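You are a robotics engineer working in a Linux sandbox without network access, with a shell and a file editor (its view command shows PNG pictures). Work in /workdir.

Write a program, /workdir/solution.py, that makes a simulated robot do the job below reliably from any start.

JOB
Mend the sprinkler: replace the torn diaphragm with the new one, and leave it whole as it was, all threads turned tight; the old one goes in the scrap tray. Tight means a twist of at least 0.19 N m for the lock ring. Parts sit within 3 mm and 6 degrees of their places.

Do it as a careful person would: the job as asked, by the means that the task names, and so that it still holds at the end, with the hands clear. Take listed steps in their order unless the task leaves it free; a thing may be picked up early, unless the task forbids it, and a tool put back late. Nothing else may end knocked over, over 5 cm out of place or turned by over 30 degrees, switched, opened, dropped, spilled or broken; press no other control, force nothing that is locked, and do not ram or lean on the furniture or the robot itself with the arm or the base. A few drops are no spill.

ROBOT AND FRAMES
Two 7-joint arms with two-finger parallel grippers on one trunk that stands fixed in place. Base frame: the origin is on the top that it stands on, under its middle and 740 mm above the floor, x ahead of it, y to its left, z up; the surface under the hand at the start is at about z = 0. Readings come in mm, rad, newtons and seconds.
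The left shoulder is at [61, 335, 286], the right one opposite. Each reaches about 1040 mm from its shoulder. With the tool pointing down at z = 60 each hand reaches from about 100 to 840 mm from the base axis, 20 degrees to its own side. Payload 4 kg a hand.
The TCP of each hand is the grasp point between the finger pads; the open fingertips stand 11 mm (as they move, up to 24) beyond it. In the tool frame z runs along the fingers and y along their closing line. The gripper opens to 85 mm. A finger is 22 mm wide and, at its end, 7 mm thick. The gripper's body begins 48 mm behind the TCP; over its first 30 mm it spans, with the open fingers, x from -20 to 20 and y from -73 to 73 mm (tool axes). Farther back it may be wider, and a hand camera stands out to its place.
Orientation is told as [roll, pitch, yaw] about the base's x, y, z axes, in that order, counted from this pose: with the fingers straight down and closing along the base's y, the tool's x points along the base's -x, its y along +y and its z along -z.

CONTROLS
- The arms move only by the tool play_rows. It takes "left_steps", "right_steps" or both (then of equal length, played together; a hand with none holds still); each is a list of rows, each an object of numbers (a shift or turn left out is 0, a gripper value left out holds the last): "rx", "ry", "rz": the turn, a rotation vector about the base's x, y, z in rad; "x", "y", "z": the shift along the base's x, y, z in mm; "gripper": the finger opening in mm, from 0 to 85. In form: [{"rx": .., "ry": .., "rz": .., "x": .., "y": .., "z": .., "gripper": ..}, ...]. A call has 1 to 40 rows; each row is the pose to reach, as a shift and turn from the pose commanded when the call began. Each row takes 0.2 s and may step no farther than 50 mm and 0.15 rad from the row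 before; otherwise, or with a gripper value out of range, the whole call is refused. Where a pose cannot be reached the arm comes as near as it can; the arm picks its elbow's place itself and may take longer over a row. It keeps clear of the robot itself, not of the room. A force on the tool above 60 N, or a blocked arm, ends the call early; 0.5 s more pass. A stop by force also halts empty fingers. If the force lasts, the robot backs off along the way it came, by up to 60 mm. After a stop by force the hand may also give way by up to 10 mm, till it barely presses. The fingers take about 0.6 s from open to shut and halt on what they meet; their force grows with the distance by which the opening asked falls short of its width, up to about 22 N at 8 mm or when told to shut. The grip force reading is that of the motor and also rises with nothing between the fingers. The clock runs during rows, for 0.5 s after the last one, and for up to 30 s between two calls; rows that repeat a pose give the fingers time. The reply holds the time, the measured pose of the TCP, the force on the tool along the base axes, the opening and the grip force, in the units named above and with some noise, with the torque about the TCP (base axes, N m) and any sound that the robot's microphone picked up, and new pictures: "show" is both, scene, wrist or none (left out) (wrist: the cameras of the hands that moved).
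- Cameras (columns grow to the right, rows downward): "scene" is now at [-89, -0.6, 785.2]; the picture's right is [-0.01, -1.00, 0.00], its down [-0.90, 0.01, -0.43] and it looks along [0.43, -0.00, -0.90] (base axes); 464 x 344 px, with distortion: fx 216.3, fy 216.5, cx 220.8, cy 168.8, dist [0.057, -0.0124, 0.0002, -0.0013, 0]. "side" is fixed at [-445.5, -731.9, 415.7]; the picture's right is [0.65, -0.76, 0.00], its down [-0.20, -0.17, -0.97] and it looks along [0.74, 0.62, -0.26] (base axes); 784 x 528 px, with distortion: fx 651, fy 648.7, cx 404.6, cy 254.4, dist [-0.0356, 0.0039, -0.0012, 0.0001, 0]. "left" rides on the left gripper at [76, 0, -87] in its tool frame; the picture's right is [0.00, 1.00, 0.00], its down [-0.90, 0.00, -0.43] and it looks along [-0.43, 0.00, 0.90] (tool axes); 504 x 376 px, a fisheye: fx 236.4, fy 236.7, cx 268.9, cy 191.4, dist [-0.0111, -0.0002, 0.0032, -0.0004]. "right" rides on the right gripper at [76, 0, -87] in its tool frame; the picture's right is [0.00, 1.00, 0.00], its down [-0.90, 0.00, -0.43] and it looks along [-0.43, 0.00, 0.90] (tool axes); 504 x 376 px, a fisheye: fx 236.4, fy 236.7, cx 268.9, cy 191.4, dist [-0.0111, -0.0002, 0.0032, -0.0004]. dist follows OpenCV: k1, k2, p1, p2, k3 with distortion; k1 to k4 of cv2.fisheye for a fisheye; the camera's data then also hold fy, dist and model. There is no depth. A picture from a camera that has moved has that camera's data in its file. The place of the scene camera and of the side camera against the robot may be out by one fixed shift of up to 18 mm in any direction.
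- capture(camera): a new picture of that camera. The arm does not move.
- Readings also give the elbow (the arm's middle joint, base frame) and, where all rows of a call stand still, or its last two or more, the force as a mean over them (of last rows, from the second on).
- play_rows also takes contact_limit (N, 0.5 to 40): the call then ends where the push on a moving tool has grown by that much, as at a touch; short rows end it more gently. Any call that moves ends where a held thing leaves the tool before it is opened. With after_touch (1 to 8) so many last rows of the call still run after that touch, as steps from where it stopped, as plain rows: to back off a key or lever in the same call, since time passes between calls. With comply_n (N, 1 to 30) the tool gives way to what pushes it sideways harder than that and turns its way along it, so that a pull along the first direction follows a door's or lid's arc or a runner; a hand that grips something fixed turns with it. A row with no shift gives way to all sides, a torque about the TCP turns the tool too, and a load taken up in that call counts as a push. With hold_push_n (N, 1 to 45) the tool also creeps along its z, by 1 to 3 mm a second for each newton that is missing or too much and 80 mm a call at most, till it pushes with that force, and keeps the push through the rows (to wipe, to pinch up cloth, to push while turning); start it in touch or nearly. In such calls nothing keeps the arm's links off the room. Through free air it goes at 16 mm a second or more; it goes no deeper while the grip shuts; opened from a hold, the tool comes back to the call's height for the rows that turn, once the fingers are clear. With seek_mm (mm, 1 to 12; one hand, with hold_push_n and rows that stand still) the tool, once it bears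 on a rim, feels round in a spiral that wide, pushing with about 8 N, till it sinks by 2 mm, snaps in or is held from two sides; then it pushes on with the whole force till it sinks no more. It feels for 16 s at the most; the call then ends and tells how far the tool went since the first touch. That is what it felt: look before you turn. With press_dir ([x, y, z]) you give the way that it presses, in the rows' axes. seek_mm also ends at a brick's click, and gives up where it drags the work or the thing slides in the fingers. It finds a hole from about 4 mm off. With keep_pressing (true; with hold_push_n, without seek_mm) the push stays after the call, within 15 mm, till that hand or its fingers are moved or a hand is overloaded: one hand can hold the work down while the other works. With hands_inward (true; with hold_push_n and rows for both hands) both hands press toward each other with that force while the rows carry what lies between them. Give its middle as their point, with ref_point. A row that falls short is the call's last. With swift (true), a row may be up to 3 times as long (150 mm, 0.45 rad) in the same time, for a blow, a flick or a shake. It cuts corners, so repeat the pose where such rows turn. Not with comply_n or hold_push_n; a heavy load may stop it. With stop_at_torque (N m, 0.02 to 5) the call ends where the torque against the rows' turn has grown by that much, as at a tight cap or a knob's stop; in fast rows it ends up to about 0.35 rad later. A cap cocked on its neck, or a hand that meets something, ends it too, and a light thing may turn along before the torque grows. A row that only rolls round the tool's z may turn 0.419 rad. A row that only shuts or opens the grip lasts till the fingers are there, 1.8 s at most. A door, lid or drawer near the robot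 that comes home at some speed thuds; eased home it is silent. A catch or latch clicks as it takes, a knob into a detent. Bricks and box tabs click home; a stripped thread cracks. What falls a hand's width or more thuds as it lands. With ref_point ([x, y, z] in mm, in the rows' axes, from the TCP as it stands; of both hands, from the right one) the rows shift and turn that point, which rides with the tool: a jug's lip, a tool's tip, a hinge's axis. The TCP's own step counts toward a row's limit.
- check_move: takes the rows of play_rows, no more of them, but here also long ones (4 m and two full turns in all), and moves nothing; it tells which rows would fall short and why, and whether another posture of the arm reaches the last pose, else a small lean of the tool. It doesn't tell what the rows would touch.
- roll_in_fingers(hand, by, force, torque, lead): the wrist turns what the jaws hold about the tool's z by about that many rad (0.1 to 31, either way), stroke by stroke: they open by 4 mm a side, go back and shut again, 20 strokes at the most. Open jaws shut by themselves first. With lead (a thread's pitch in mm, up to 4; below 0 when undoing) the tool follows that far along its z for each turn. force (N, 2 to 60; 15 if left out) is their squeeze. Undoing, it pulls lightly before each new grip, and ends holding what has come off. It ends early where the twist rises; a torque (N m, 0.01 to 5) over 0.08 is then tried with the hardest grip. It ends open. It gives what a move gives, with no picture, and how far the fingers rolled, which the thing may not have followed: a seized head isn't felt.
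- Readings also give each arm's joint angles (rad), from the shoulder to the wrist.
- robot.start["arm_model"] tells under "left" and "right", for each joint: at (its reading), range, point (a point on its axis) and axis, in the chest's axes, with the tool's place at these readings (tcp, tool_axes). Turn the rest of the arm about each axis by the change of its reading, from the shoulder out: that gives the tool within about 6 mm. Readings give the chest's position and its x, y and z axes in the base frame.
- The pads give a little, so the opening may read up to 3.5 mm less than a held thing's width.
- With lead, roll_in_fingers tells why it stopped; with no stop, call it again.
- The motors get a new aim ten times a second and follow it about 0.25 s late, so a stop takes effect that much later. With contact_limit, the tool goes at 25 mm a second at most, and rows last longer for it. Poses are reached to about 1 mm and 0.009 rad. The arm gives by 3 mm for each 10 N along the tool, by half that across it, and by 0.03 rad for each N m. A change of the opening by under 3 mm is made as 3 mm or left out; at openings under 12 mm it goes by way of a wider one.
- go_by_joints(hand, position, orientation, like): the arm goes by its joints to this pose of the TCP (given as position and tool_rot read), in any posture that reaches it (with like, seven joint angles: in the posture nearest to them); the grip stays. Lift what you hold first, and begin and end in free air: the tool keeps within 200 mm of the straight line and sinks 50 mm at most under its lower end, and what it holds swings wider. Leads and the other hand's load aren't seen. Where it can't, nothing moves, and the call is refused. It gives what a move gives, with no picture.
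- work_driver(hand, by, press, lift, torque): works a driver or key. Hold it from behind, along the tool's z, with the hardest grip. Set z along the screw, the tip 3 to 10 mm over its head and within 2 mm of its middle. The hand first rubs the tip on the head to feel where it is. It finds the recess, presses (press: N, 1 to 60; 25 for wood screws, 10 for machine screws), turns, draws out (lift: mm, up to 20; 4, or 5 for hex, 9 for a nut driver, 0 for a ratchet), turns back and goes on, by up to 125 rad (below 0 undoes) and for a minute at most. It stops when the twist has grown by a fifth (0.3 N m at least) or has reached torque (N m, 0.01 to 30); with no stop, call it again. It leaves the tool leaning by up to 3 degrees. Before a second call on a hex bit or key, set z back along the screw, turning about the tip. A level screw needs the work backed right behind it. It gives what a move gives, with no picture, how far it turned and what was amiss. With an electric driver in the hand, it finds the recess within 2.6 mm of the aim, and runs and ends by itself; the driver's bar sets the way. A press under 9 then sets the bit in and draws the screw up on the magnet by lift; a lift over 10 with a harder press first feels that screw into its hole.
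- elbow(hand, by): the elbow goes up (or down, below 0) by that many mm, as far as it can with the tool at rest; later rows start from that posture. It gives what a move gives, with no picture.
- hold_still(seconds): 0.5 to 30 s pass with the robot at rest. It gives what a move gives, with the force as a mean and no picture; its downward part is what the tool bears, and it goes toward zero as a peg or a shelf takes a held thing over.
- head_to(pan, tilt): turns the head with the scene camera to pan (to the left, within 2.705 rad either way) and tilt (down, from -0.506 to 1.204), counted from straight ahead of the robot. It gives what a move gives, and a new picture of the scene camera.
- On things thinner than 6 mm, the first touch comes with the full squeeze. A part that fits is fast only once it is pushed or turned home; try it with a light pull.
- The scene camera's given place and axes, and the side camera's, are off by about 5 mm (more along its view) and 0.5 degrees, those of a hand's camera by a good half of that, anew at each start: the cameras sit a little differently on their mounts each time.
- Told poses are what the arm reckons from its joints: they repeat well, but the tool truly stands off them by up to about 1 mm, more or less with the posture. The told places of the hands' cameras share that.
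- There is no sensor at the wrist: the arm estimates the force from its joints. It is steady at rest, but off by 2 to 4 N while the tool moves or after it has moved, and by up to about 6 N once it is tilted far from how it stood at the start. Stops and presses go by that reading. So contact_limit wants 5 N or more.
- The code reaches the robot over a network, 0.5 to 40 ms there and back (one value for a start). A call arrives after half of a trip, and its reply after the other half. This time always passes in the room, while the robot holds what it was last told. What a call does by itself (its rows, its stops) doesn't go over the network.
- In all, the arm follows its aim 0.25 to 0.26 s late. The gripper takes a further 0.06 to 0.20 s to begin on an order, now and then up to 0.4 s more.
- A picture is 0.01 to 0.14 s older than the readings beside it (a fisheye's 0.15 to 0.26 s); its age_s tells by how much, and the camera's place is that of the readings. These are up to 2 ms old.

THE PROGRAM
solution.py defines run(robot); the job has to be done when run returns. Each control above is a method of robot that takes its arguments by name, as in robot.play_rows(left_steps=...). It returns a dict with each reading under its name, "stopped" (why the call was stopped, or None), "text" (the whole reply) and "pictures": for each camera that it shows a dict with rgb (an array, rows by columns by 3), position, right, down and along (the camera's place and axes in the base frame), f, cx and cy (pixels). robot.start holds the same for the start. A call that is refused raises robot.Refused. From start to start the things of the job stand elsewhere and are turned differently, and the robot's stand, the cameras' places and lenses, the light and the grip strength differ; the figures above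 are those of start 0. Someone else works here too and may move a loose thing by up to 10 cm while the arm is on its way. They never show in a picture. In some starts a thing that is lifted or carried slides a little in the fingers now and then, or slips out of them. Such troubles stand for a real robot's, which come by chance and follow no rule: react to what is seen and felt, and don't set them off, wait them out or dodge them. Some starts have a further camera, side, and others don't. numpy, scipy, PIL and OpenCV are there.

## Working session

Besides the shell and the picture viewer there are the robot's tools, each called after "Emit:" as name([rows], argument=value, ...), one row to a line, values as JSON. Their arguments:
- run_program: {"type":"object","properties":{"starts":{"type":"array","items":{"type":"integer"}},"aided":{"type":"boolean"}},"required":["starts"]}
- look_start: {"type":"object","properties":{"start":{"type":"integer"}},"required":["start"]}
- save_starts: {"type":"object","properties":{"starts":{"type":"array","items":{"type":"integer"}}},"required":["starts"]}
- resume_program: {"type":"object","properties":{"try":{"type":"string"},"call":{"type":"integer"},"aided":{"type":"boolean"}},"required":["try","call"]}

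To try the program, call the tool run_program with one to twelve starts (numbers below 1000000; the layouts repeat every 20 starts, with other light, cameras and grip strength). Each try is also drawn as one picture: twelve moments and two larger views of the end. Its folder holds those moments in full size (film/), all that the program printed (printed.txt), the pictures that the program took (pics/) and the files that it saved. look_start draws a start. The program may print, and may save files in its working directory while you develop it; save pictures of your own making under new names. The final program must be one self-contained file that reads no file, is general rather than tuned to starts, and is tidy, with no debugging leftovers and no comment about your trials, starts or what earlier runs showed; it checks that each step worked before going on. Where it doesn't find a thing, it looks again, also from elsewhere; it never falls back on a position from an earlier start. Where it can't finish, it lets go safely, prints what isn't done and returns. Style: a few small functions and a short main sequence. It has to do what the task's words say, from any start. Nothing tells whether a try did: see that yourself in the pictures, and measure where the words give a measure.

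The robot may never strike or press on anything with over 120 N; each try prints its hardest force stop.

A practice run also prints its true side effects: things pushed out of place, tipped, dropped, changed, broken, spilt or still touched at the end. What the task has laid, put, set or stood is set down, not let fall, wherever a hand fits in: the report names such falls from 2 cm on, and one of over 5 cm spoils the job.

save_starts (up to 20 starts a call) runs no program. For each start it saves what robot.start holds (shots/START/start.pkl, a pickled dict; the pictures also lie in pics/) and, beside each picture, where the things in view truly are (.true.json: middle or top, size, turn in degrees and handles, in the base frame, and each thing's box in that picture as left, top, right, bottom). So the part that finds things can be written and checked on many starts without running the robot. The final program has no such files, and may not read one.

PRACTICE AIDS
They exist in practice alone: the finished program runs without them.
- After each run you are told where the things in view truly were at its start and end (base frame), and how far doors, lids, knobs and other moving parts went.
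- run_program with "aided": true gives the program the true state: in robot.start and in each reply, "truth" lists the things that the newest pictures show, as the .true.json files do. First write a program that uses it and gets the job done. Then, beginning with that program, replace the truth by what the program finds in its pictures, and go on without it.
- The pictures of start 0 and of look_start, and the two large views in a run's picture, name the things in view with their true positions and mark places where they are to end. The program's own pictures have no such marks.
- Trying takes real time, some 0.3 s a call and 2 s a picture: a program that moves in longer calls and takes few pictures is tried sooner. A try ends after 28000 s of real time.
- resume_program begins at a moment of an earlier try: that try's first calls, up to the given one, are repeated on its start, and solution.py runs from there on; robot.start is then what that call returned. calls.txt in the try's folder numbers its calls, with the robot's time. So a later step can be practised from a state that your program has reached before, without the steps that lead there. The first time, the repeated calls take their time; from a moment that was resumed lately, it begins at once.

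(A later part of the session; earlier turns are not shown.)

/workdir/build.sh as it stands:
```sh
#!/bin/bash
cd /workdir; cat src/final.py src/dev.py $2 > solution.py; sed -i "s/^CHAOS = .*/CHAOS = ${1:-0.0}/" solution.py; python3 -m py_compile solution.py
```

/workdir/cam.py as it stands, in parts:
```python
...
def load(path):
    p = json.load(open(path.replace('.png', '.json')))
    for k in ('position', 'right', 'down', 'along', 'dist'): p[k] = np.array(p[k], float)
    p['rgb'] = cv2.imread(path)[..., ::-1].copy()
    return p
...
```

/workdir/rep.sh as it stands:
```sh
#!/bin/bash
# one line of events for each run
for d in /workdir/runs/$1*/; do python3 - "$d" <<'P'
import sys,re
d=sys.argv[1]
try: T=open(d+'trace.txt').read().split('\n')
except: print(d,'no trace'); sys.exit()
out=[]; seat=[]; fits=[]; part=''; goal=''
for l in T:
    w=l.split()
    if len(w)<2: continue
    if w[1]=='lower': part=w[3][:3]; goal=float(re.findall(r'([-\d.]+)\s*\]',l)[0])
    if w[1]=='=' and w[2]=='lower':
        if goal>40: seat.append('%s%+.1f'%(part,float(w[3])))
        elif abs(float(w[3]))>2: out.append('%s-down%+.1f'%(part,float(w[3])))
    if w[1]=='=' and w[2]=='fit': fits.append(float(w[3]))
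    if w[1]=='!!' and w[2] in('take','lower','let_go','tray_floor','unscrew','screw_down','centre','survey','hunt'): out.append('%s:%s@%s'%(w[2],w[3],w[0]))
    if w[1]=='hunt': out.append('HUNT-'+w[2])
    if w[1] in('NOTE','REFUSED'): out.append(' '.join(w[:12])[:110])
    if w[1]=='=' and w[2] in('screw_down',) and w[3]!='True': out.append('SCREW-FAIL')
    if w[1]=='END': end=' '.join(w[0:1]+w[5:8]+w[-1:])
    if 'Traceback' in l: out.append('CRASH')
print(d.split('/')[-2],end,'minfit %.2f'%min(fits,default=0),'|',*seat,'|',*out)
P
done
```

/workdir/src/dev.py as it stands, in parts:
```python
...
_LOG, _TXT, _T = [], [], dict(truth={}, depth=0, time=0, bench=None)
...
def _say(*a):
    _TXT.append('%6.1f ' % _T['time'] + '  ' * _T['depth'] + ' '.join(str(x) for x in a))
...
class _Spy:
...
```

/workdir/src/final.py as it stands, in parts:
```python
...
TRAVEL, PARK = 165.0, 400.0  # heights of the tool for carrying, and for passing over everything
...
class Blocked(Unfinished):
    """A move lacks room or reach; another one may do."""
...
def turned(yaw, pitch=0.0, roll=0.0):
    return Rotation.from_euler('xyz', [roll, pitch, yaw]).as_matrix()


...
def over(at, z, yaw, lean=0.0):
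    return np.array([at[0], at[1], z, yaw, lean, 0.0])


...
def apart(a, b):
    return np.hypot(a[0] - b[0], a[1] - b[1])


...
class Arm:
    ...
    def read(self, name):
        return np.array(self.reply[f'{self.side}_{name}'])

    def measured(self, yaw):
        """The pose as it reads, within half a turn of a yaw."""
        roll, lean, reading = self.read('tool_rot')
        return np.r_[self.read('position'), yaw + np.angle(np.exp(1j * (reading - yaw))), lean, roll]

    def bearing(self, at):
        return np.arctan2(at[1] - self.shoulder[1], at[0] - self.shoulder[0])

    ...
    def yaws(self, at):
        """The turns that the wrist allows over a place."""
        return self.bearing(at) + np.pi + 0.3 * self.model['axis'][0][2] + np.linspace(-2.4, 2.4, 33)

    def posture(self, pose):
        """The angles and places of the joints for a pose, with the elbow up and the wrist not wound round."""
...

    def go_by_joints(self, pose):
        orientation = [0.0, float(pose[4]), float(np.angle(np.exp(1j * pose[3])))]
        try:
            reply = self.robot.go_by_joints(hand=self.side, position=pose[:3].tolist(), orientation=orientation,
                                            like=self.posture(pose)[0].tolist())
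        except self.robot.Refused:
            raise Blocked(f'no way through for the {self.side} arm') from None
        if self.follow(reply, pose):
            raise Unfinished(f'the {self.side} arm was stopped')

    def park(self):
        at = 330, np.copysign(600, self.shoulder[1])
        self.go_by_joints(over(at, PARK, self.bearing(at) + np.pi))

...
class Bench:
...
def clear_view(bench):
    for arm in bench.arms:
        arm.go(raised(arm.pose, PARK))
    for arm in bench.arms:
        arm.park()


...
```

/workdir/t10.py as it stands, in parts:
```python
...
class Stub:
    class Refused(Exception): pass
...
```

Emit:
run_program(starts=[140,141,142,145,147,149,152,154,155,157,158,159], aided=true)

```text
start 140: the program ran to its end; ended at 520 s after 302 calls; force stops 0; side effects: none; picture: runs/035_start140/film.png
truly, at the start (base frame, mm): diaphragm middle [126.0, -205.0, 11.0], turned 53.0 degrees; valve bonnet middle [160.0, 20.0, 80.0], turned -90.0 degrees; lock ring middle [160.0, 20.0, 60.0], turned -90.0 degrees; valve scrap top [285.0, -180.0, 4.0], turned -90.0 degrees; leaflet middle [399.0, 142.0, 133.0], turned -101.0 degrees; scrap tray middle [285.0, -180.0, 11.0], turned -90.0 degrees
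truly, at the end (base frame, mm): diaphragm middle [160.0, 20.0, 69.0], turned -98.0 degrees; valve bonnet middle [160.0, 20.0, 80.0], turned -90.0 degrees; lock ring middle [160.0, 20.0, 60.0], turned 42.0 degrees; torn diaphragm middle [287.0, -179.0, 15.0], turned -110.0 degrees; valve scrap top [285.0, -180.0, 4.0], turned -90.0 degrees

start 141: the program ran to its end; ended at 510 s after 310 calls; force stops 0; side effects: none; picture: runs/035_start141/film.png
truly, at the start (base frame, mm): diaphragm middle [171.0, -133.0, 11.0], turned -86.0 degrees; valve bonnet middle [260.0, 120.0, 80.0], turned -90.0 degrees; lock ring middle [260.0, 120.0, 60.0], turned -90.0 degrees; valve scrap top [385.0, -80.0, 4.0], turned -90.0 degrees; scrap tray middle [385.0, -80.0, 11.0], turned -90.0 degrees; leaflet middle [604.0, 216.0, 133.0], turned -87.0 degrees
truly, at the end (base frame, mm): diaphragm middle [260.0, 120.0, 69.0], turned -81.0 degrees; valve bonnet middle [260.0, 120.0, 80.0], turned -87.0 degrees; lock ring middle [260.0, 120.0, 60.0], turned 39.0 degrees; torn diaphragm middle [384.0, -79.0, 15.0], turned -69.0 degrees; valve scrap top [385.0, -80.0, 4.0], turned -90.0 degrees; long divider middle [331.0, -810.0, 24.0], turned -90.0 degrees; long divider middle [298.0, -810.0, 24.0], turned -90.0 degrees; short divider middle [265.0, -810.0, 24.0], turned -90.0 degrees; short divider middle [232.0, -810.0, 24.0], turned -90.0 degrees; slotted block middle [265.0, -810.0, 9.0], turned -90.0 degrees; name plate middle [199.0, -810.0, 25.0], turned -90.0 degrees

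start 142: the program ran to its end; ended at 539 s after 332 calls; force stops 0; side effects: none; picture: runs/035_start142/film.png
truly, at the start (base frame, mm): diaphragm middle [45.0, -194.0, 11.0], turned -76.0 degrees; valve bonnet middle [160.0, 20.0, 80.0], turned -90.0 degrees; lock ring middle [160.0, 20.0, 60.0], turned -90.0 degrees; valve scrap top [285.0, -180.0, 4.0], turned -90.0 degrees; leaflet middle [453.0, 60.0, 133.0], turned -90.0 degrees; scrap tray middle [285.0, -180.0, 11.0], turned -90.0 degrees
truly, at the end (base frame, mm): diaphragm middle [160.0, 20.0, 69.0], turned 38.0 degrees; valve bonnet middle [160.0, 20.0, 80.0], turned -90.0 degrees; lock ring middle [160.0, 20.0, 60.0], turned 42.0 degrees; torn diaphragm middle [288.0, -180.0, 15.0], turned -109.0 degrees; valve scrap top [285.0, -180.0, 4.0], turned -90.0 degrees

start 145: the program ran to its end; ended at 494 s after 295 calls; force stops 0; side effects: none; picture: runs/035_start145/film.png
truly, at the start (base frame, mm): diaphragm middle [200.0, -81.0, 11.0], turned -101.0 degrees; valve bonnet middle [310.0, 70.0, 80.0], turned -90.0 degrees; lock ring middle [310.0, 70.0, 60.0], turned -90.0 degrees; valve scrap top [435.0, -130.0, 4.0], turned -90.0 degrees; scrap tray middle [435.0, -130.0, 11.0], turned -90.0 degrees; leaflet middle [628.0, 159.0, 133.0], turned -87.0 degrees
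truly, at the end (base frame, mm): diaphragm middle [310.0, 70.0, 69.0], turned 10.0 degrees; valve bonnet middle [310.0, 70.0, 80.0], turned -90.0 degrees; lock ring middle [310.0, 70.0, 60.0], turned 40.0 degrees; torn diaphragm middle [435.0, -130.0, 15.0], turned -70.0 degrees; valve scrap top [435.0, -130.0, 4.0], turned -90.0 degrees

start 147: the program ran to its end; ended at 495 s after 299 calls; force stops 0; side effects: none; picture: runs/035_start147/film.png
truly, at the start (base frame, mm): diaphragm middle [108.0, -150.0, 11.0], turned 24.0 degrees; valve bonnet middle [160.0, 70.0, 80.0], turned -90.0 degrees; lock ring middle [160.0, 70.0, 60.0], turned -90.0 degrees; valve scrap top [245.0, -157.0, 4.0], turned 92.0 degrees; leaflet middle [477.0, 46.0, 133.0], turned -101.0 degrees; scrap tray middle [245.0, -157.0, 11.0], turned 92.0 degrees
truly, at the end (base frame, mm): diaphragm middle [160.0, 70.0, 69.0], turned 99.0 degrees; valve bonnet middle [160.0, 70.0, 80.0], turned -91.0 degrees; lock ring middle [160.0, 70.0, 60.0], turned 39.0 degrees; torn diaphragm middle [245.0, -157.0, 15.0], turned -90.0 degrees; valve scrap top [245.0, -157.0, 4.0], turned 92.0 degrees

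start 149: the program ran to its end; ended at 498 s after 298 calls; force stops 0; side effects: none; picture: runs/035_start149/film.png
truly, at the start (base frame, mm): diaphragm middle [130.0, -79.0, 11.0], turned -21.0 degrees; valve bonnet middle [310.0, 70.0, 80.0], turned -90.0 degrees; lock ring middle [310.0, 70.0, 60.0], turned -90.0 degrees; valve scrap top [435.0, -130.0, 4.0], turned -90.0 degrees; leaflet middle [579.0, 182.0, 133.0], turned -103.0 degrees; scrap tray middle [435.0, -130.0, 11.0], turned -90.0 degrees
truly, at the end (base frame, mm): diaphragm middle [310.0, 69.0, 69.0], turned -12.0 degrees; valve bonnet middle [310.0, 70.0, 80.0], turned -82.0 degrees; lock ring middle [310.0, 70.0, 60.0], turned 54.0 degrees; torn diaphragm middle [434.0, -130.0, 15.0], turned -69.0 degrees; valve scrap top [435.0, -130.0, 4.0], turned -90.0 degrees

start 152: the program ran to its end; ended at 325 s after 189 calls; force stops 0; side effects: none; picture: runs/035_start152/film.png
truly, at the start (base frame, mm): diaphragm middle [96.0, -23.0, 11.0], turned -164.0 degrees; valve bonnet middle [210.0, 20.0, 80.0], turned -90.0 degrees; lock ring middle [210.0, 20.0, 60.0], turned -90.0 degrees; valve scrap top [335.0, -180.0, 4.0], turned -90.0 degrees; leaflet middle [449.0, 121.0, 133.0], turned -96.0 degrees; scrap tray middle [335.0, -180.0, 11.0], turned -90.0 degrees
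truly, at the end (base frame, mm): diaphragm middle [461.0, -180.0, 11.0], turned 48.0 degrees; valve bonnet middle [100.0, -121.0, 19.0], turned -94.0 degrees; lock ring middle [199.0, -241.0, 10.0], turned -90.0 degrees; torn diaphragm middle [335.0, -179.0, 15.0], turned -98.0 degrees; valve scrap top [335.0, -180.0, 4.0], turned -90.0 degrees
Stopped: no way through for the left arm. Not done: fit the new diaphragm; fit the spring; fit the bonnet; screw the lock ring tight

start 154: the program ran to its end; ended at 483 s after 296 calls; force stops 0; side effects: none; picture: runs/035_start154/film.png
truly, at the start (base frame, mm): diaphragm middle [402.0, 147.0, 11.0], turned 45.0 degrees; valve bonnet middle [260.0, 120.0, 80.0], turned -90.0 degrees; lock ring middle [260.0, 120.0, 60.0], turned -90.0 degrees; valve scrap top [385.0, -80.0, 4.0], turned -90.0 degrees; scrap tray middle [385.0, -80.0, 11.0], turned -90.0 degrees; leaflet middle [597.0, 97.0, 133.0], turned -85.0 degrees
truly, at the end (base frame, mm): diaphragm middle [260.0, 120.0, 69.0], turned 129.0 degrees; valve bonnet middle [260.0, 120.0, 80.0], turned -90.0 degrees; lock ring middle [260.0, 120.0, 60.0], turned 38.0 degrees; torn diaphragm middle [384.0, -80.0, 15.0], turned -61.0 degrees; valve scrap top [385.0, -80.0, 4.0], turned -90.0 degrees; long divider middle [331.0, -810.0, 24.0], turned -90.0 degrees; long divider middle [298.0, -810.0, 24.0], turned -90.0 degrees; short divider middle [265.0, -810.0, 24.0], turned -90.0 degrees; short divider middle [232.0, -810.0, 24.0], turned -90.0 degrees; slotted block middle [265.0, -810.0, 9.0], turned -90.0 degrees; name plate middle [199.0, -810.0, 25.0], turned -90.0 degrees

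start 155: the program ran to its end; ended at 495 s after 298 calls; force stops 0; side effects: none; picture: runs/035_start155/film.png
truly, at the start (base frame, mm): diaphragm middle [158.0, -123.0, 11.0], turned 76.0 degrees; valve bonnet middle [260.0, 120.0, 80.0], turned -90.0 degrees; lock ring middle [260.0, 120.0, 60.0], turned -90.0 degrees; valve scrap top [385.0, -80.0, 4.0], turned -90.0 degrees; leaflet middle [538.0, 216.0, 133.0], turned -87.0 degrees; scrap tray middle [385.0, -80.0, 11.0], turned -90.0 degrees
truly, at the end (base frame, mm): diaphragm middle [260.0, 119.0, 69.0], turned 72.0 degrees; valve bonnet middle [260.0, 119.0, 80.0], turned -91.0 degrees; lock ring middle [260.0, 120.0, 60.0], turned 41.0 degrees; torn diaphragm middle [383.0, -79.0, 15.0], turned -70.0 degrees; valve scrap top [385.0, -80.0, 4.0], turned -90.0 degrees; long divider middle [331.0, -810.0, 24.0], turned -90.0 degrees; long divider middle [298.0, -810.0, 24.0], turned -90.0 degrees; short divider middle [265.0, -810.0, 24.0], turned -90.0 degrees; short divider middle [232.0, -810.0, 24.0], turned -90.0 degrees; slotted block middle [265.0, -810.0, 9.0], turned -90.0 degrees; name plate middle [199.0, -810.0, 25.0], turned -90.0 degrees

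start 157: the program ran to its end; ended at 534 s after 332 calls; force stops 0; side effects: none; picture: runs/035_start157/film.png
truly, at the start (base frame, mm): diaphragm middle [311.0, 225.0, 11.0], turned 47.0 degrees; valve bonnet middle [210.0, 170.0, 80.0], turned -90.0 degrees; lock ring middle [210.0, 170.0, 60.0], turned -90.0 degrees; valve scrap top [335.0, -30.0, 4.0], turned -90.0 degrees; scrap tray middle [335.0, -30.0, 11.0], turned -90.0 degrees; leaflet middle [528.0, 252.0, 133.0], turned -96.0 degrees
truly, at the end (base frame, mm): diaphragm middle [210.0, 170.0, 69.0], turned 158.0 degrees; valve bonnet middle [210.0, 170.0, 80.0], turned -91.0 degrees; lock ring middle [210.0, 170.0, 60.0], turned 42.0 degrees; torn diaphragm middle [335.0, -30.0, 15.0], turned -90.0 degrees; valve scrap top [335.0, -30.0, 4.0], turned -90.0 degrees; long divider middle [281.0, -760.0, 24.0], turned -90.0 degrees; long divider middle [248.0, -760.0, 24.0], turned -90.0 degrees; short divider middle [215.0, -760.0, 24.0], turned -90.0 degrees; short divider middle [182.0, -760.0, 24.0], turned -90.0 degrees; glazed lid middle [420.0, -760.0, 14.0], turned -90.0 degrees; slotted block middle [215.0, -760.0, 9.0], turned -90.0 degrees; name plate middle [149.0, -760.0, 25.0], turned -90.0 degrees

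start 158: the program ran to its end; ended at 833 s after 503 calls; force stops 0; side effects: none; picture: runs/035_start158/film.png
truly, at the start (base frame, mm): diaphragm middle [-5.0, -208.0, 11.0], turned -109.0 degrees; valve bonnet middle [110.0, -30.0, 80.0], turned -90.0 degrees; lock ring middle [110.0, -30.0, 60.0], turned -90.0 degrees; valve scrap top [235.0, -230.0, 4.0], turned -90.0 degrees; leaflet middle [320.0, 86.0, 133.0], turned -94.0 degrees; scrap tray middle [235.0, -230.0, 11.0], turned -90.0 degrees
truly, at the end (base frame, mm): diaphragm middle [110.0, -30.0, 69.0], turned 107.0 degrees; valve bonnet middle [110.0, -30.0, 80.0], turned -89.0 degrees; lock ring middle [110.0, -30.0, 60.0], turned -60.0 degrees; torn diaphragm middle [233.0, -230.0, 15.0], turned -89.0 degrees; valve scrap top [235.0, -230.0, 4.0], turned -90.0 degrees

start 159: the program ran to its end; ended at 525 s after 324 calls; force stops 0; side effects: none; picture: runs/035_start159/film.png
truly, at the start (base frame, mm): diaphragm middle [134.0, -149.0, 11.0], turned -151.0 degrees; valve bonnet middle [210.0, 70.0, 80.0], turned -90.0 degrees; lock ring middle [210.0, 70.0, 60.0], turned -90.0 degrees; valve scrap top [335.0, -130.0, 4.0], turned -90.0 degrees; leaflet middle [441.0, 188.0, 133.0], turned -73.0 degrees; scrap tray middle [335.0, -130.0, 11.0], turned -90.0 degrees
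truly, at the end (base frame, mm): diaphragm middle [210.0, 69.0, 69.0], turned -53.0 degrees; valve bonnet middle [210.0, 70.0, 80.0], turned -92.0 degrees; lock ring middle [210.0, 70.0, 60.0], turned -55.0 degrees; torn diaphragm middle [334.0, -130.0, 15.0], turned -55.0 degrees; valve scrap top [335.0, -130.0, 4.0], turned -90.0 degrees
```

```bash
cd /workdir; ./rep.sh 035 | cut -c1-300; cat runs/035_start*/printed.txt | head
```

```text
035_start140 520.2 [159.93 20.19 0. left minfit 0.57 | new-0.1 spr-2.9 bon+0.1 loc-0.6 |
035_start141 509.9 [260.42 119.97 0. left minfit 0.57 | new-0.3 spr-2.7 bon-0.4 loc-0.3 |
035_start142 539.1 [159.9 19.86 0. left minfit 0.58 | new-0.1 spr-2.2 bon-0.2 loc-0.1 | tor-down+4.4
035_start145 493.8 [309.8 70.97 0. left minfit 0.54 | new-0.1 spr-3.0 bon-0.4 loc-0.4 |
035_start147 494.6 [160.2 70.19 0. left minfit 0.62 | new-0.1 spr-2.4 bon-0.2 loc-0.3 |
035_start149 498.4 [309.73 69.85 0. left minfit 0.54 | new-0.1 spr-0.6 bon-0.8 loc-0.2 |
035_start152 324.6 [210.11 20.69 0. left minfit 0.60 | | tor-down+5.1 324.6 REFUSED go_by_joints it found no way there; nothing moved take:Blocked@324.6
035_start154 482.6 [259.94 119.97 0. left minfit 0.54 | new+0.1 spr-2.1 bon-0.3 loc-0.1 |
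035_start155 495.0 [259.83 119.79 0. left minfit 0.57 | new+0.4 spr-2.3 bon-0.6 loc-0.2 |
035_start157 533.7 [210.11 169.93 0. right minfit 0.58 | new+0.0 spr-0.1 bon-0.3 loc-0.2 |
035_start158 833.1 [109.77 -30.76 0. left minfit 0.16 | new-0.3 spr-2.2 bon-0.2 loc+0.1 | take:Lost@388.0 HUNT-new
035_start159 524.9 [210.12 69.95 0. left minfit 0.18 | new+0.5 spr-3.7 bon-2.8 loc+0.3 | take:Lost@368.9 HUNT-lock
Stopped: no way through for the left arm. Not done: fit the new diaphragm; fit the spring; fit the bonnet; screw the lock ring tight
```

```bash
cd /workdir && tail -32 runs/035_start152/trace.txt | cut -c1-200; grep -h "REFUSED" runs/03[0-5]*/trace.txt | cut -c1-120 | sort -k2 | uniq -c -f1; grep -A40 "bring  new diaphragm valve" runs/034_start132/trace.txt | grep "way_out\|VIA\|lower"| cut -c1-200
```

```text
 264.2       PIC 11 #153 left dia[96, -23, 0] bon[100, -121, 0] rin[199, -241, 0] torn[335, -179, 4] tra[335, -180, 0]
 264.2       = fit 0.80 [ 335.31 -177.49    4.  ] 
 264.2 bring  new diaphragm valve
 264.2   take  new diaphragm (left,right)
 264.2     = way_out ([147.75 -38.44 165.     5.95   0.35   0.  ],[160.   -40.   165.     5.95   0.     0.  ])
 266.5     = way_out ([ 335.48 -177.77  165.      1.62    0.      0.  ],[ 280.   -160.    165.      1.62    0.      0.  ])
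 286.7     POSTURE 0.48 [ 0.23  0.42 -0.92  2.13 -0.02  0.79  1.71] [ 0.58  0.3  -0.44  2.14 -0.29  0.83  2.01] right
 288.2     sight  right new diaphragm [102.02 -22.41  32.26   5.95   0.35   0.  ]
 290.1       PIC 12 #167 right dia[96, -23, 0] bon[100, -121, 0] rin[199, -241, 0] torn[335, -179, 4] tra[335, -180, 0]
 290.1       = fit 0.85 [ 97.07 -22.61   0.  ] 
 293.2     . #169 [10]   [103.2 -24.9  32. ] yaw -0.337 w 35.5 F [-0.8 -0.4  2.2] Tz -0.09
 296.9   = take (right,0.35)
 296.9   lay_aside  right new diaphragm (left,right) 0.35
 296.9     lower  right new diaphragm [ 460. -180.    0.] 0.35
 298.5       VIA [148.62 -40.68 165.     5.95   0.35   0.  ] [ 280.   -120.    165.      4.65    0.      0.  ] [ 406.56 -191.32  165.      3.35    0.35    0.  ]
 306.4       POSTURE 0.80 [ 0.8   0.17  0.41  2.31 -0.    0.33 -0.19] [ 0.1   0.2  -0.39  2.28  0.46  0.38 -0.67] right
 311.7       . #179 [6]  STOP the force on the tool  [ 454.  -181.1   31.8] yaw -2.930 w 12.5 F [-0.5 -0.4  3. ] Tz 0.0
 311.7     = lower -0.46
 311.7     let_go  right new diaphragm [ 460. -180.    0.]
 313.0       sight  right new diaphragm [ 454.   -181.1    31.8     3.35    0.35   -0.  ]
 315.7         PIC 13 #183 right dia[461, -180, 0] bon[100, -121, 0] rin[199, -241, 0] torn[335, -179, 4] tra[335, -180, 0]
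 315.7         = fit 0.88 [ 461.08 -180.87    0.  ] 
 315.7   check_below  new diaphragm
 315.7   take  new diaphragm (left,right)
 315.7     = swing (2.09,3.74)
 315.7     = way_out ([ 461.08 -180.87  165.      2.09    0.      0.  ],[ 280.   -160.    165.      2.09    0.      0.  ])
 317.1     = way_out ([ 406.67 -191.56  165.      3.35    0.35   -0.  ],[ 400.   -200.    165.      3.35    0.      0.  ])
 324.6     REFUSED go_by_joints it found no way there; nothing moved
 324.6   !! take Blocked no way through for the left arm
 324.6 !! bring Blocked no way through for the left arm
 324.6 leave 
 324.6 END cpu 16 valve [210.11  20.69   0.  ] squint [array([-0.51,  3.16,  0.  ]), array([0., 0., 0.])] left
      3  324.6     REFUSED go_by_joints it found no way there; nothing moved
 268.1     = way_out ([146.96 -40.69 165.     5.95   0.35   0.  ],[160.   -40.   165.     5.95   0.     0.  ])
 270.1     = way_out ([ 334.81 -179.36  165.      1.62   -0.      0.  ],[ 280.   -160.    165.      1.62    0.      0.  ])
 300.6     lower  right new diaphragm [ 460. -180.    0.] 0.35
 302.0       VIA [146.98 -43.66 165.     5.95   0.35   0.  ] [ 280.   -120.    165.      4.65    0.      0.  ] [ 406.56 -191.32  165.      3.35    0.35    0.  ]
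 315.4     = lower 0.24
 319.4     = way_out ([ 460.01 -177.92  165.      0.74    0.      0.  ],[ 320.   -120.    165.      0.74    0.      0.  ])
 321.0     = way_out ([ 406.75 -191.66  165.      3.35    0.35    0.  ],[ 400.   -200.    165.      3.35    0.      0.  ])
 354.0   lower  left new diaphragm [209.95  20.21  58.  ]
 354.8     VIA [ 460.74 -178.28  165.      2.24    0.      0.  ] [ 360.   -160.    165.      1.98    0.      0.  ] [209.95  20.21 165.     1.72   0.     0.  ]
 366.0   = lower 0.30
```

View /workdir/runs/035_start152/film.png

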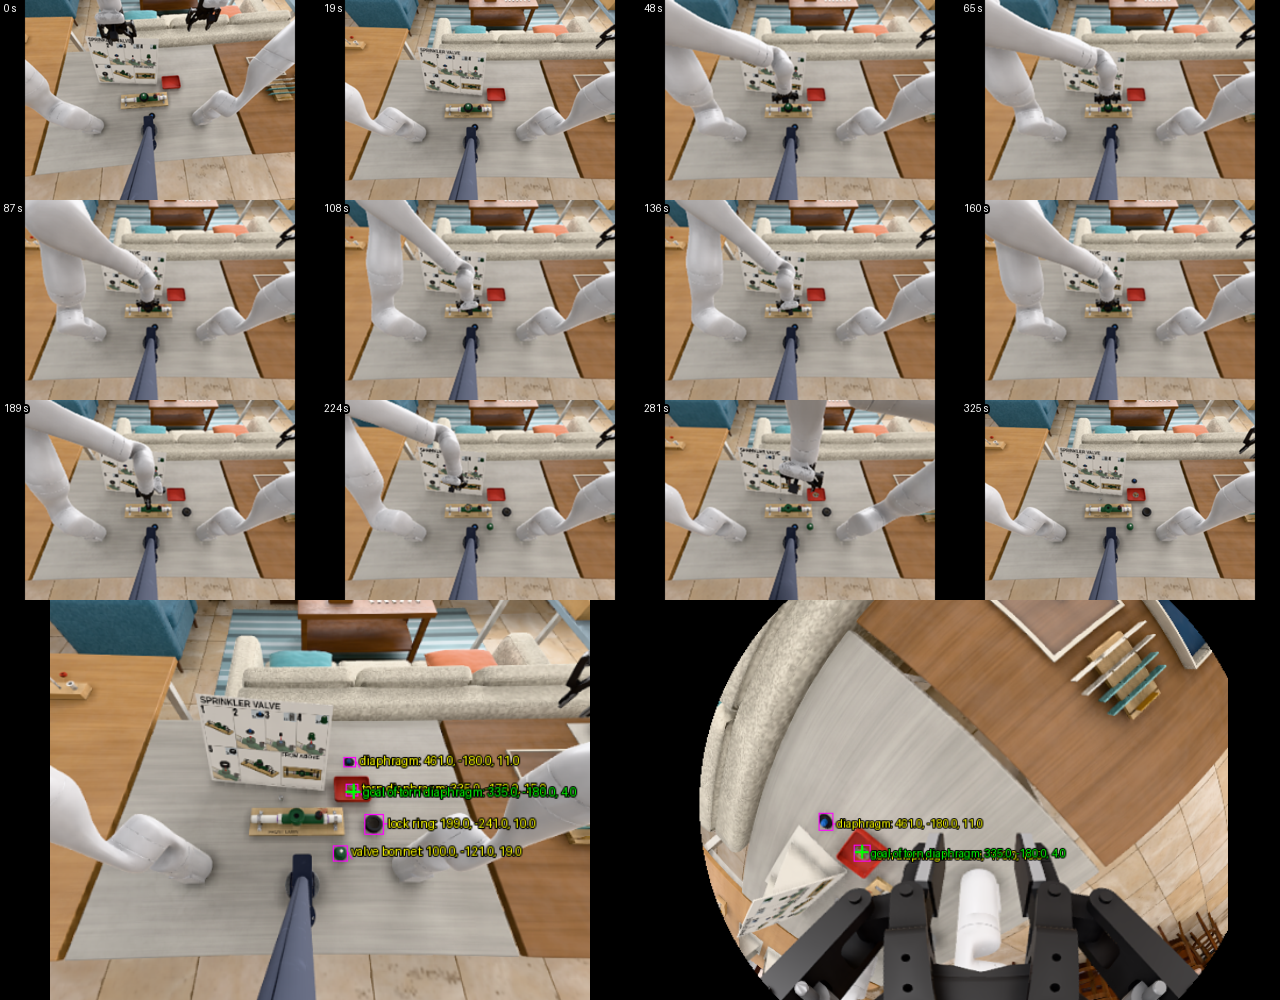

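```bash
cd /workdir && python3 - <<'E'
s=open('src/final.py').read()
def rep(a,b):
    global s
    assert s.count(a)==1,a
    s=s.replace(a,b)
rep('''    def go_by_joints(self, pose):
        orientation''','''    def go_by_joints(self, pose):
        """Where a long swing is refused, it is made in two arcs round the shoulder."""
        orientation''')
rep('''        except self.robot.Refused:
            raise Blocked(f'no way through for the {self.side} arm') from None
''','''        except self.robot.Refused:
            if apart(self.pose, pose) < 100:
                raise Blocked(f'no way through for the {self.side} arm') from None
            halfway, radius = (self.pose + pose) / 2, (apart(self.pose, self.shoulder) + apart(pose, self.shoulder)) / 2
            self.go_by_joints(over(self.shoulder + radius * turned(self.bearing(halfway))[:, 0], *halfway[2:4]))
            return self.go_by_joints(pose)
''')
open('src/final.py','w').write(s)
E
awk 'length>120{print FILENAME": "FNR}' src/final.py
cat > src/swing.py <<'E'

def _run(robot):
    b=Bench(robot); clear_view(b); rng=np.random.default_rng(1); n=0
    for arm in b.arms:
        goals=[over((280,-160),PARK,2.09)]*2 if arm.side=='left' else []
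        while len(goals)<36:
            at=np.array([rng.integers(17)*40,rng.integers(-12,13)*40,0.])
            if 280<apart(at,arm.shoulder)<540 and (at[0]>100 or abs(at[1])>130) and abs(at[1])<330: goals.append(over(at,PARK,rng.choice(arm.yaws(at))))
        for g in goals:
            for f,a in ((arm.go_by_joints,(g,)),(arm.park,())):
                k=len(_TXT)
                try: f(*a); res='ok'
                except Unfinished as e: res=str(e)
                if len(_TXT)>k or res!='ok': print(arm.side,g[[0,1,3]],'to' if a else 'back',len(_TXT)-k,res,_TXT[k][:90] if len(_TXT)>k else '')
                if a and res=='ok':
                    d=np.abs(arm.read('joint angles')-arm.posture(g)[0]).max()
                    if d>.6: print('posture',arm.side,g[[0,1,3]],d)
E
./build.sh 0.0 src/swing.py
```

```text
(no output)
```

Emit:
run_program(starts=[152], aided=true)

```text
start 152: the program ran to its end; ended at 840 s after 148 calls; force stops 0; side effects: none; picture: runs/036_start152/film.png
truly, at the start (base frame, mm): diaphragm middle [96.0, -23.0, 11.0], turned -164.0 degrees; valve bonnet middle [210.0, 20.0, 80.0], turned -90.0 degrees; lock ring middle [210.0, 20.0, 60.0], turned -90.0 degrees; valve scrap top [335.0, -180.0, 4.0], turned -90.0 degrees; leaflet middle [449.0, 121.0, 133.0], turned -96.0 degrees; scrap tray middle [335.0, -180.0, 11.0], turned -90.0 degrees
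truly, at the end (base frame, mm): diaphragm middle [96.0, -23.0, 11.0], turned -164.0 degrees; valve bonnet middle [210.0, 20.0, 80.0], turned -90.0 degrees; lock ring middle [210.0, 20.0, 60.0], turned -90.0 degrees; valve scrap top [335.0, -180.0, 4.0], turned -90.0 degrees
```

```bash
cd /workdir && tail -5 runs/035_start152/calls.txt; cat > src/swing.py <<'E'

def _run(robot):
    b=Bench(robot); arm=b.arms[0]; arm.pose=arm.measured(3.9)
    print(arm.pose, arm.read('joint angles'), arm.posture(arm.pose)[0], b.arms[1].read('joint angles'))
    g=over((280,-160),PARK,2.09)
    for k in range(2):
        arm.go_by_joints(g); print(arm.read('position'),arm.read('joint angles'),arm.posture(g)[0]); arm.park()
    print(_TXT)
E
./build.sh 0.0 src/swing.py; python3 -c "
import pickle; s=pickle.load(open('/workdir/shots/12/start.pkl','rb')); print(s.keys())" | cut -c1-300
```

```text
184 317.1 s play_rows
185 317.9 s play_rows
186 318.9 s play_rows
187 320.6 s play_rows
188 324.6 s go_by_joints
dict_keys(['stopped', 'text', 'time', 'left_position', 'left_tool_rot', 'left_contact_force', 'left_torque', 'left_width', 'left_gripper_force', 'left_joint angles', 'left_elbow', 'right_position', 'right_tool_rot', 'right_contact_force', 'right_torque', 'right_width', 'right_gripper_force', 'right_
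```

```bash
cd /workdir && sed -i "s/^    b=Bench(robot); arm=b.arms\[0\]/    robot.start.setdefault('arm_model',MODEL); b=Bench(robot); arm=b.arms[0]/" src/swing.py && python3 -c "
import pickle; s=pickle.load(open('/workdir/shots/12/start.pkl','rb')); import json,numpy as np
print('MODEL =',json.dumps(s['arm_model'],default=lambda x:np.array(x).tolist()))" >> src/swing.py; ./build.sh 0.0 src/swing.py
```

```text
(no output)
```

Emit:
resume_program(try="035_start152", call=188, aided=true)

```text
start 152: the program crashed; ended at 325 s after 0 calls; force stops 0; side effects: none; picture: runs/037_start152/film.png
truly, at the start (base frame, mm): diaphragm middle [96.0, -23.0, 11.0], turned -164.0 degrees; valve bonnet middle [210.0, 20.0, 80.0], turned -90.0 degrees; lock ring middle [210.0, 20.0, 60.0], turned -90.0 degrees; valve scrap top [335.0, -180.0, 4.0], turned -90.0 degrees; leaflet middle [449.0, 121.0, 133.0], turned -96.0 degrees; scrap tray middle [335.0, -180.0, 11.0], turned -90.0 degrees
truly, at the end (base frame, mm): diaphragm middle [461.0, -180.0, 11.0], turned 48.0 degrees; valve bonnet middle [100.0, -121.0, 19.0], turned -94.0 degrees; lock ring middle [199.0, -241.0, 10.0], turned -90.0 degrees; torn diaphragm middle [335.0, -179.0, 15.0], turned -98.0 degrees; valve scrap top [335.0, -180.0, 4.0], turned -90.0 degrees
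solution.py")["run"](Robot())
          ~~~~~~~~~~~~~~^^^^^^^^^^^^^^^
  File "<frozen runpy>", line 294, in run_path
  File "<frozen runpy>", line 98, in _run_module_code
  File "<frozen runpy>", line 88, in _run_code
  File "solution.py", line 1114, in <module>
    MODEL = {"left": {"at": [0.36006, 0.16581, -0.33859, 1.48144, 0.05568, 1.50238, 2.44311], "range": [[-3.05433, 3.05433], [-2.19911, 2.19911], [-3.05433, 3.05433], [0.03491, 2.53073], [-3.05433, 3.05433], [-2.04204, 2.04204], [-3.05433, 3.05433]], "point": [[60.0, 330.0, -128.3], [61.9, 335.0, 0.0], [96.6, 328.8, 207.5], [125.1, 311.6, 415.4], [280.3, 173.1, 401.7], [361.2, 105.0, 394.6], [361.3, 104.8, 227.2]], "axis": [[0.0, 0.0, -1.0], [0.3523, 0.9359, 0.0], [0.1545, -0.0582, 0.9863], [0.639, 0.7673, -0.0548], [0.7643, -0.6413, -0.0671], [0.6428, 0.766, 0.0007], [0.0014, -0.0002, -1.0]], "slides": [false, false, false, false, false, false, false], "tcp": [361.5, 104.8, 85.1], "tool_axes": [[-1.0, -0.0004, -0.0014], [-0.0004, 1.0, -0.0002], [0.0014, -0.0002, -1.0]]}, "right": {"at": [-0.38868, 0.2227, -0.89954, 1.50971, 0.17366, 1.49295, 2.63039], "range": [[-3.05433, 3.05433], [-2.19911, 2.19911], [-3.05433, 3.05433], [0.03491, 2.53073], [-3.05433, 3.05433], [-2.04204, 2.04204], [-3.05433, 3.05433]], "point": [[60.0, -330.0, -128.3], [58.0, -335.0, 0.0], [98.5, -358.5, 205.2], [138.5, -370.6, 411.5], [316.7, -263.2, 396.5], [408.6, -211.3, 388.2], [408.5, -211.0, 220.8]], "axis": [[0.0, 0.0, 1.0], [0.379, 0.9254, 0.0], [-0.2044, 0.0837, -0.9753], [-0.471, 0.865, 0.1729], [-0.869, -0.4887, 0.0775], [-0.4901, 0.8717, 0.0006], [0.0001, -0.0007, 1.0]], "slides": [false, false, false, false, false, false, false], "tcp": [408.5, -210.9, 78.7], "tool_axes": [[-1.0, -0.001, 0.0001], [-0.001, 1.0, 0.0007], [-0.0001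, 0.0007, -1.0]]}}
                                                                                                                                                                                                                                                                                                                                                                                                                                                                                                                                                                                                                                    ^^^^^
NameError: name 'false' is not defined. Did you mean: 'False'?
```

```bash
cd /workdir && sed -i 's/false/False/g' src/swing.py && ./build.sh 0.0 src/swing.py
```

```text
(no output)
```

Emit:
resume_program(try="035_start152", call=188, aided=true)

```text
start 152: the program ran to its end; ended at 348 s after 4 calls; force stops 0; side effects: none; picture: runs/038_start152/film.png
truly, at the start (base frame, mm): diaphragm middle [96.0, -23.0, 11.0], turned -164.0 degrees; valve bonnet middle [210.0, 20.0, 80.0], turned -90.0 degrees; lock ring middle [210.0, 20.0, 60.0], turned -90.0 degrees; valve scrap top [335.0, -180.0, 4.0], turned -90.0 degrees; leaflet middle [449.0, 121.0, 133.0], turned -96.0 degrees; scrap tray middle [335.0, -180.0, 11.0], turned -90.0 degrees
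truly, at the end (base frame, mm): diaphragm middle [461.0, -180.0, 11.0], turned 48.0 degrees; valve spring middle [300.0, 79.0, 8.0], turned 159.0 degrees; valve bonnet middle [100.0, -121.0, 19.0], turned -94.0 degrees; lock ring middle [199.0, -241.0, 10.0], turned -90.0 degrees; torn diaphragm middle [335.0, -179.0, 15.0], turned -98.0 degrees; valve scrap top [335.0, -180.0, 4.0], turned -90.0 degrees
[330.2  599.7  400.3    3.93  -0.     0.  ] [-1.06  0.18 -0.35  1.37  0.06  1.6  -0.06] [-1.11  0.19 -0.4   1.37  0.07  1.6  -0.07] [-1.06  0.18 -0.34  1.37  0.06  1.6  -0.06]
[ 279.8 -159.8  400.6] [ 1.    0.61 -0.39  0.75  0.23  1.81 -0.22] [ 0.99  0.61 -0.4   0.75  0.23  1.81 -0.22]
[ 279.6 -159.5  400.2] [ 0.99  0.61 -0.42  0.76  0.24  1.81 -0.22] [ 0.99  0.61 -0.4   0.75  0.23  1.81 -0.22]
[]
```

```bash
cd /workdir && python3 - <<'E'
s=open('src/final.py').read()
a='''            halfway, radius = (self.pose + pose) / 2, (apart(self.pose, self.shoulder) + apart(pose, self.shoulder)) / 2
'''
print(max(map(len,s.split('\n'))), len(a))
E
cat > src/swing.py <<'E'

_get=_Spy.__getattr__
def _g(s,name):
    f=_get(s,name)
    def call(**k):
        if name=='go_by_joints':
            arm=[a for a in _T['bench'].arms if a.side==k['hand']][0]
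            if apart(arm.pose,k['position'])>400: _say('REFUSED forced',arm.pose[[0,1,3]],k['position']); raise s.Refused('forced')
        return f(**k)
    return call
_Spy.__getattr__=_g
E
./build.sh 0.0 src/swing.py
```

```text
120 121
```

Emit:
run_program(starts=[152,146,171], aided=true)

```text
start 152: the program ran to its end; ended at 567 s after 343 calls; force stops 0; side effects: none; picture: runs/039_start152/film.png
truly, at the start (base frame, mm): diaphragm middle [96.0, -23.0, 11.0], turned -164.0 degrees; valve bonnet middle [210.0, 20.0, 80.0], turned -90.0 degrees; lock ring middle [210.0, 20.0, 60.0], turned -90.0 degrees; valve scrap top [335.0, -180.0, 4.0], turned -90.0 degrees; leaflet middle [449.0, 121.0, 133.0], turned -96.0 degrees; scrap tray middle [335.0, -180.0, 11.0], turned -90.0 degrees
truly, at the end (base frame, mm): diaphragm middle [210.0, 20.0, 69.0], turned -60.0 degrees; valve bonnet middle [210.0, 20.0, 80.0], turned -94.0 degrees; lock ring middle [210.0, 20.0, 60.0], turned 42.0 degrees; torn diaphragm middle [334.0, -180.0, 15.0], turned -96.0 degrees; valve scrap top [335.0, -180.0, 4.0], turned -90.0 degrees

start 146: the program ran to its end; ended at 596 s after 373 calls; force stops 0; side effects: none; picture: runs/039_start146/film.png
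truly, at the start (base frame, mm): diaphragm middle [155.0, -85.0, 11.0], turned -78.0 degrees; valve bonnet middle [160.0, 120.0, 80.0], turned -90.0 degrees; lock ring middle [160.0, 120.0, 60.0], turned -90.0 degrees; valve scrap top [285.0, -80.0, 4.0], turned -90.0 degrees; leaflet middle [445.0, 257.0, 133.0], turned -94.0 degrees; scrap tray middle [285.0, -80.0, 11.0], turned -90.0 degrees
truly, at the end (base frame, mm): diaphragm middle [160.0, 121.0, 69.0], turned 112.0 degrees; valve bonnet middle [160.0, 120.0, 80.0], turned -93.0 degrees; lock ring middle [160.0, 120.0, 60.0], turned 41.0 degrees; torn diaphragm middle [286.0, -81.0, 15.0], turned -94.0 degrees; valve scrap top [285.0, -80.0, 4.0], turned -90.0 degrees; long divider middle [231.0, -810.0, 24.0], turned -90.0 degrees

start 171: the program ran to its end; ended at 580 s after 345 calls; force stops 0; side effects: none; picture: runs/039_start171/film.png
truly, at the start (base frame, mm): diaphragm middle [94.0, -198.0, 11.0], turned 63.0 degrees; valve bonnet middle [160.0, 120.0, 80.0], turned -90.0 degrees; lock ring middle [160.0, 120.0, 60.0], turned -90.0 degrees; valve scrap top [251.0, -104.0, 4.0], turned 81.0 degrees; leaflet middle [481.0, 172.0, 133.0], turned -81.0 degrees; scrap tray middle [251.0, -104.0, 11.0], turned 81.0 degrees
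truly, at the end (base frame, mm): diaphragm middle [160.0, 120.0, 69.0], turned 41.0 degrees; valve spring middle [160.0, 120.0, 81.0], turned -91.0 degrees; valve bonnet middle [160.0, 120.0, 80.0], turned -89.0 degrees; lock ring middle [160.0, 120.0, 60.0], turned 40.0 degrees; torn diaphragm middle [250.0, -105.0, 15.0], turned -49.0 degrees; valve scrap top [251.0, -104.0, 4.0], turned 81.0 degrees; long divider middle [231.0, -810.0, 24.0], turned -90.0 degrees
```

```bash
cd /workdir; ./rep.sh 039 | sed 's/[0-9.]* REFUSED forced[^]]*\] \[[^]]*\]/R/g' | cut -c1-400; cat runs/039_start*/printed.txt | head; grep -c "REFUSED forced" runs/039*/trace.txt
```

```text
039_start146 595.9 [160.35 119.95 0. right minfit 0.57 | new+1.9 spr-3.0 bon+0.0 loc+0.3 | R R R R R R R R R R R
039_start152 567.3 [210.06 20.69 0. left minfit 0.59 | new+1.8 spr-0.5 bon-0.3 loc+0.4 | R R loc-down-6.0 R R R R R R R
039_start171 579.8 [159.73 120.02 0. right minfit 0.57 | new+0.6 spr-2.5 bon-0.1 loc+0.1 | R R R R R R new-down+4.9 R R R R
runs/039_start146/trace.txt:11
runs/039_start152/trace.txt:9
runs/039_start171/trace.txt:10
```

```bash
cd /workdir && ./build.sh && echo built
```

```text
built
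```

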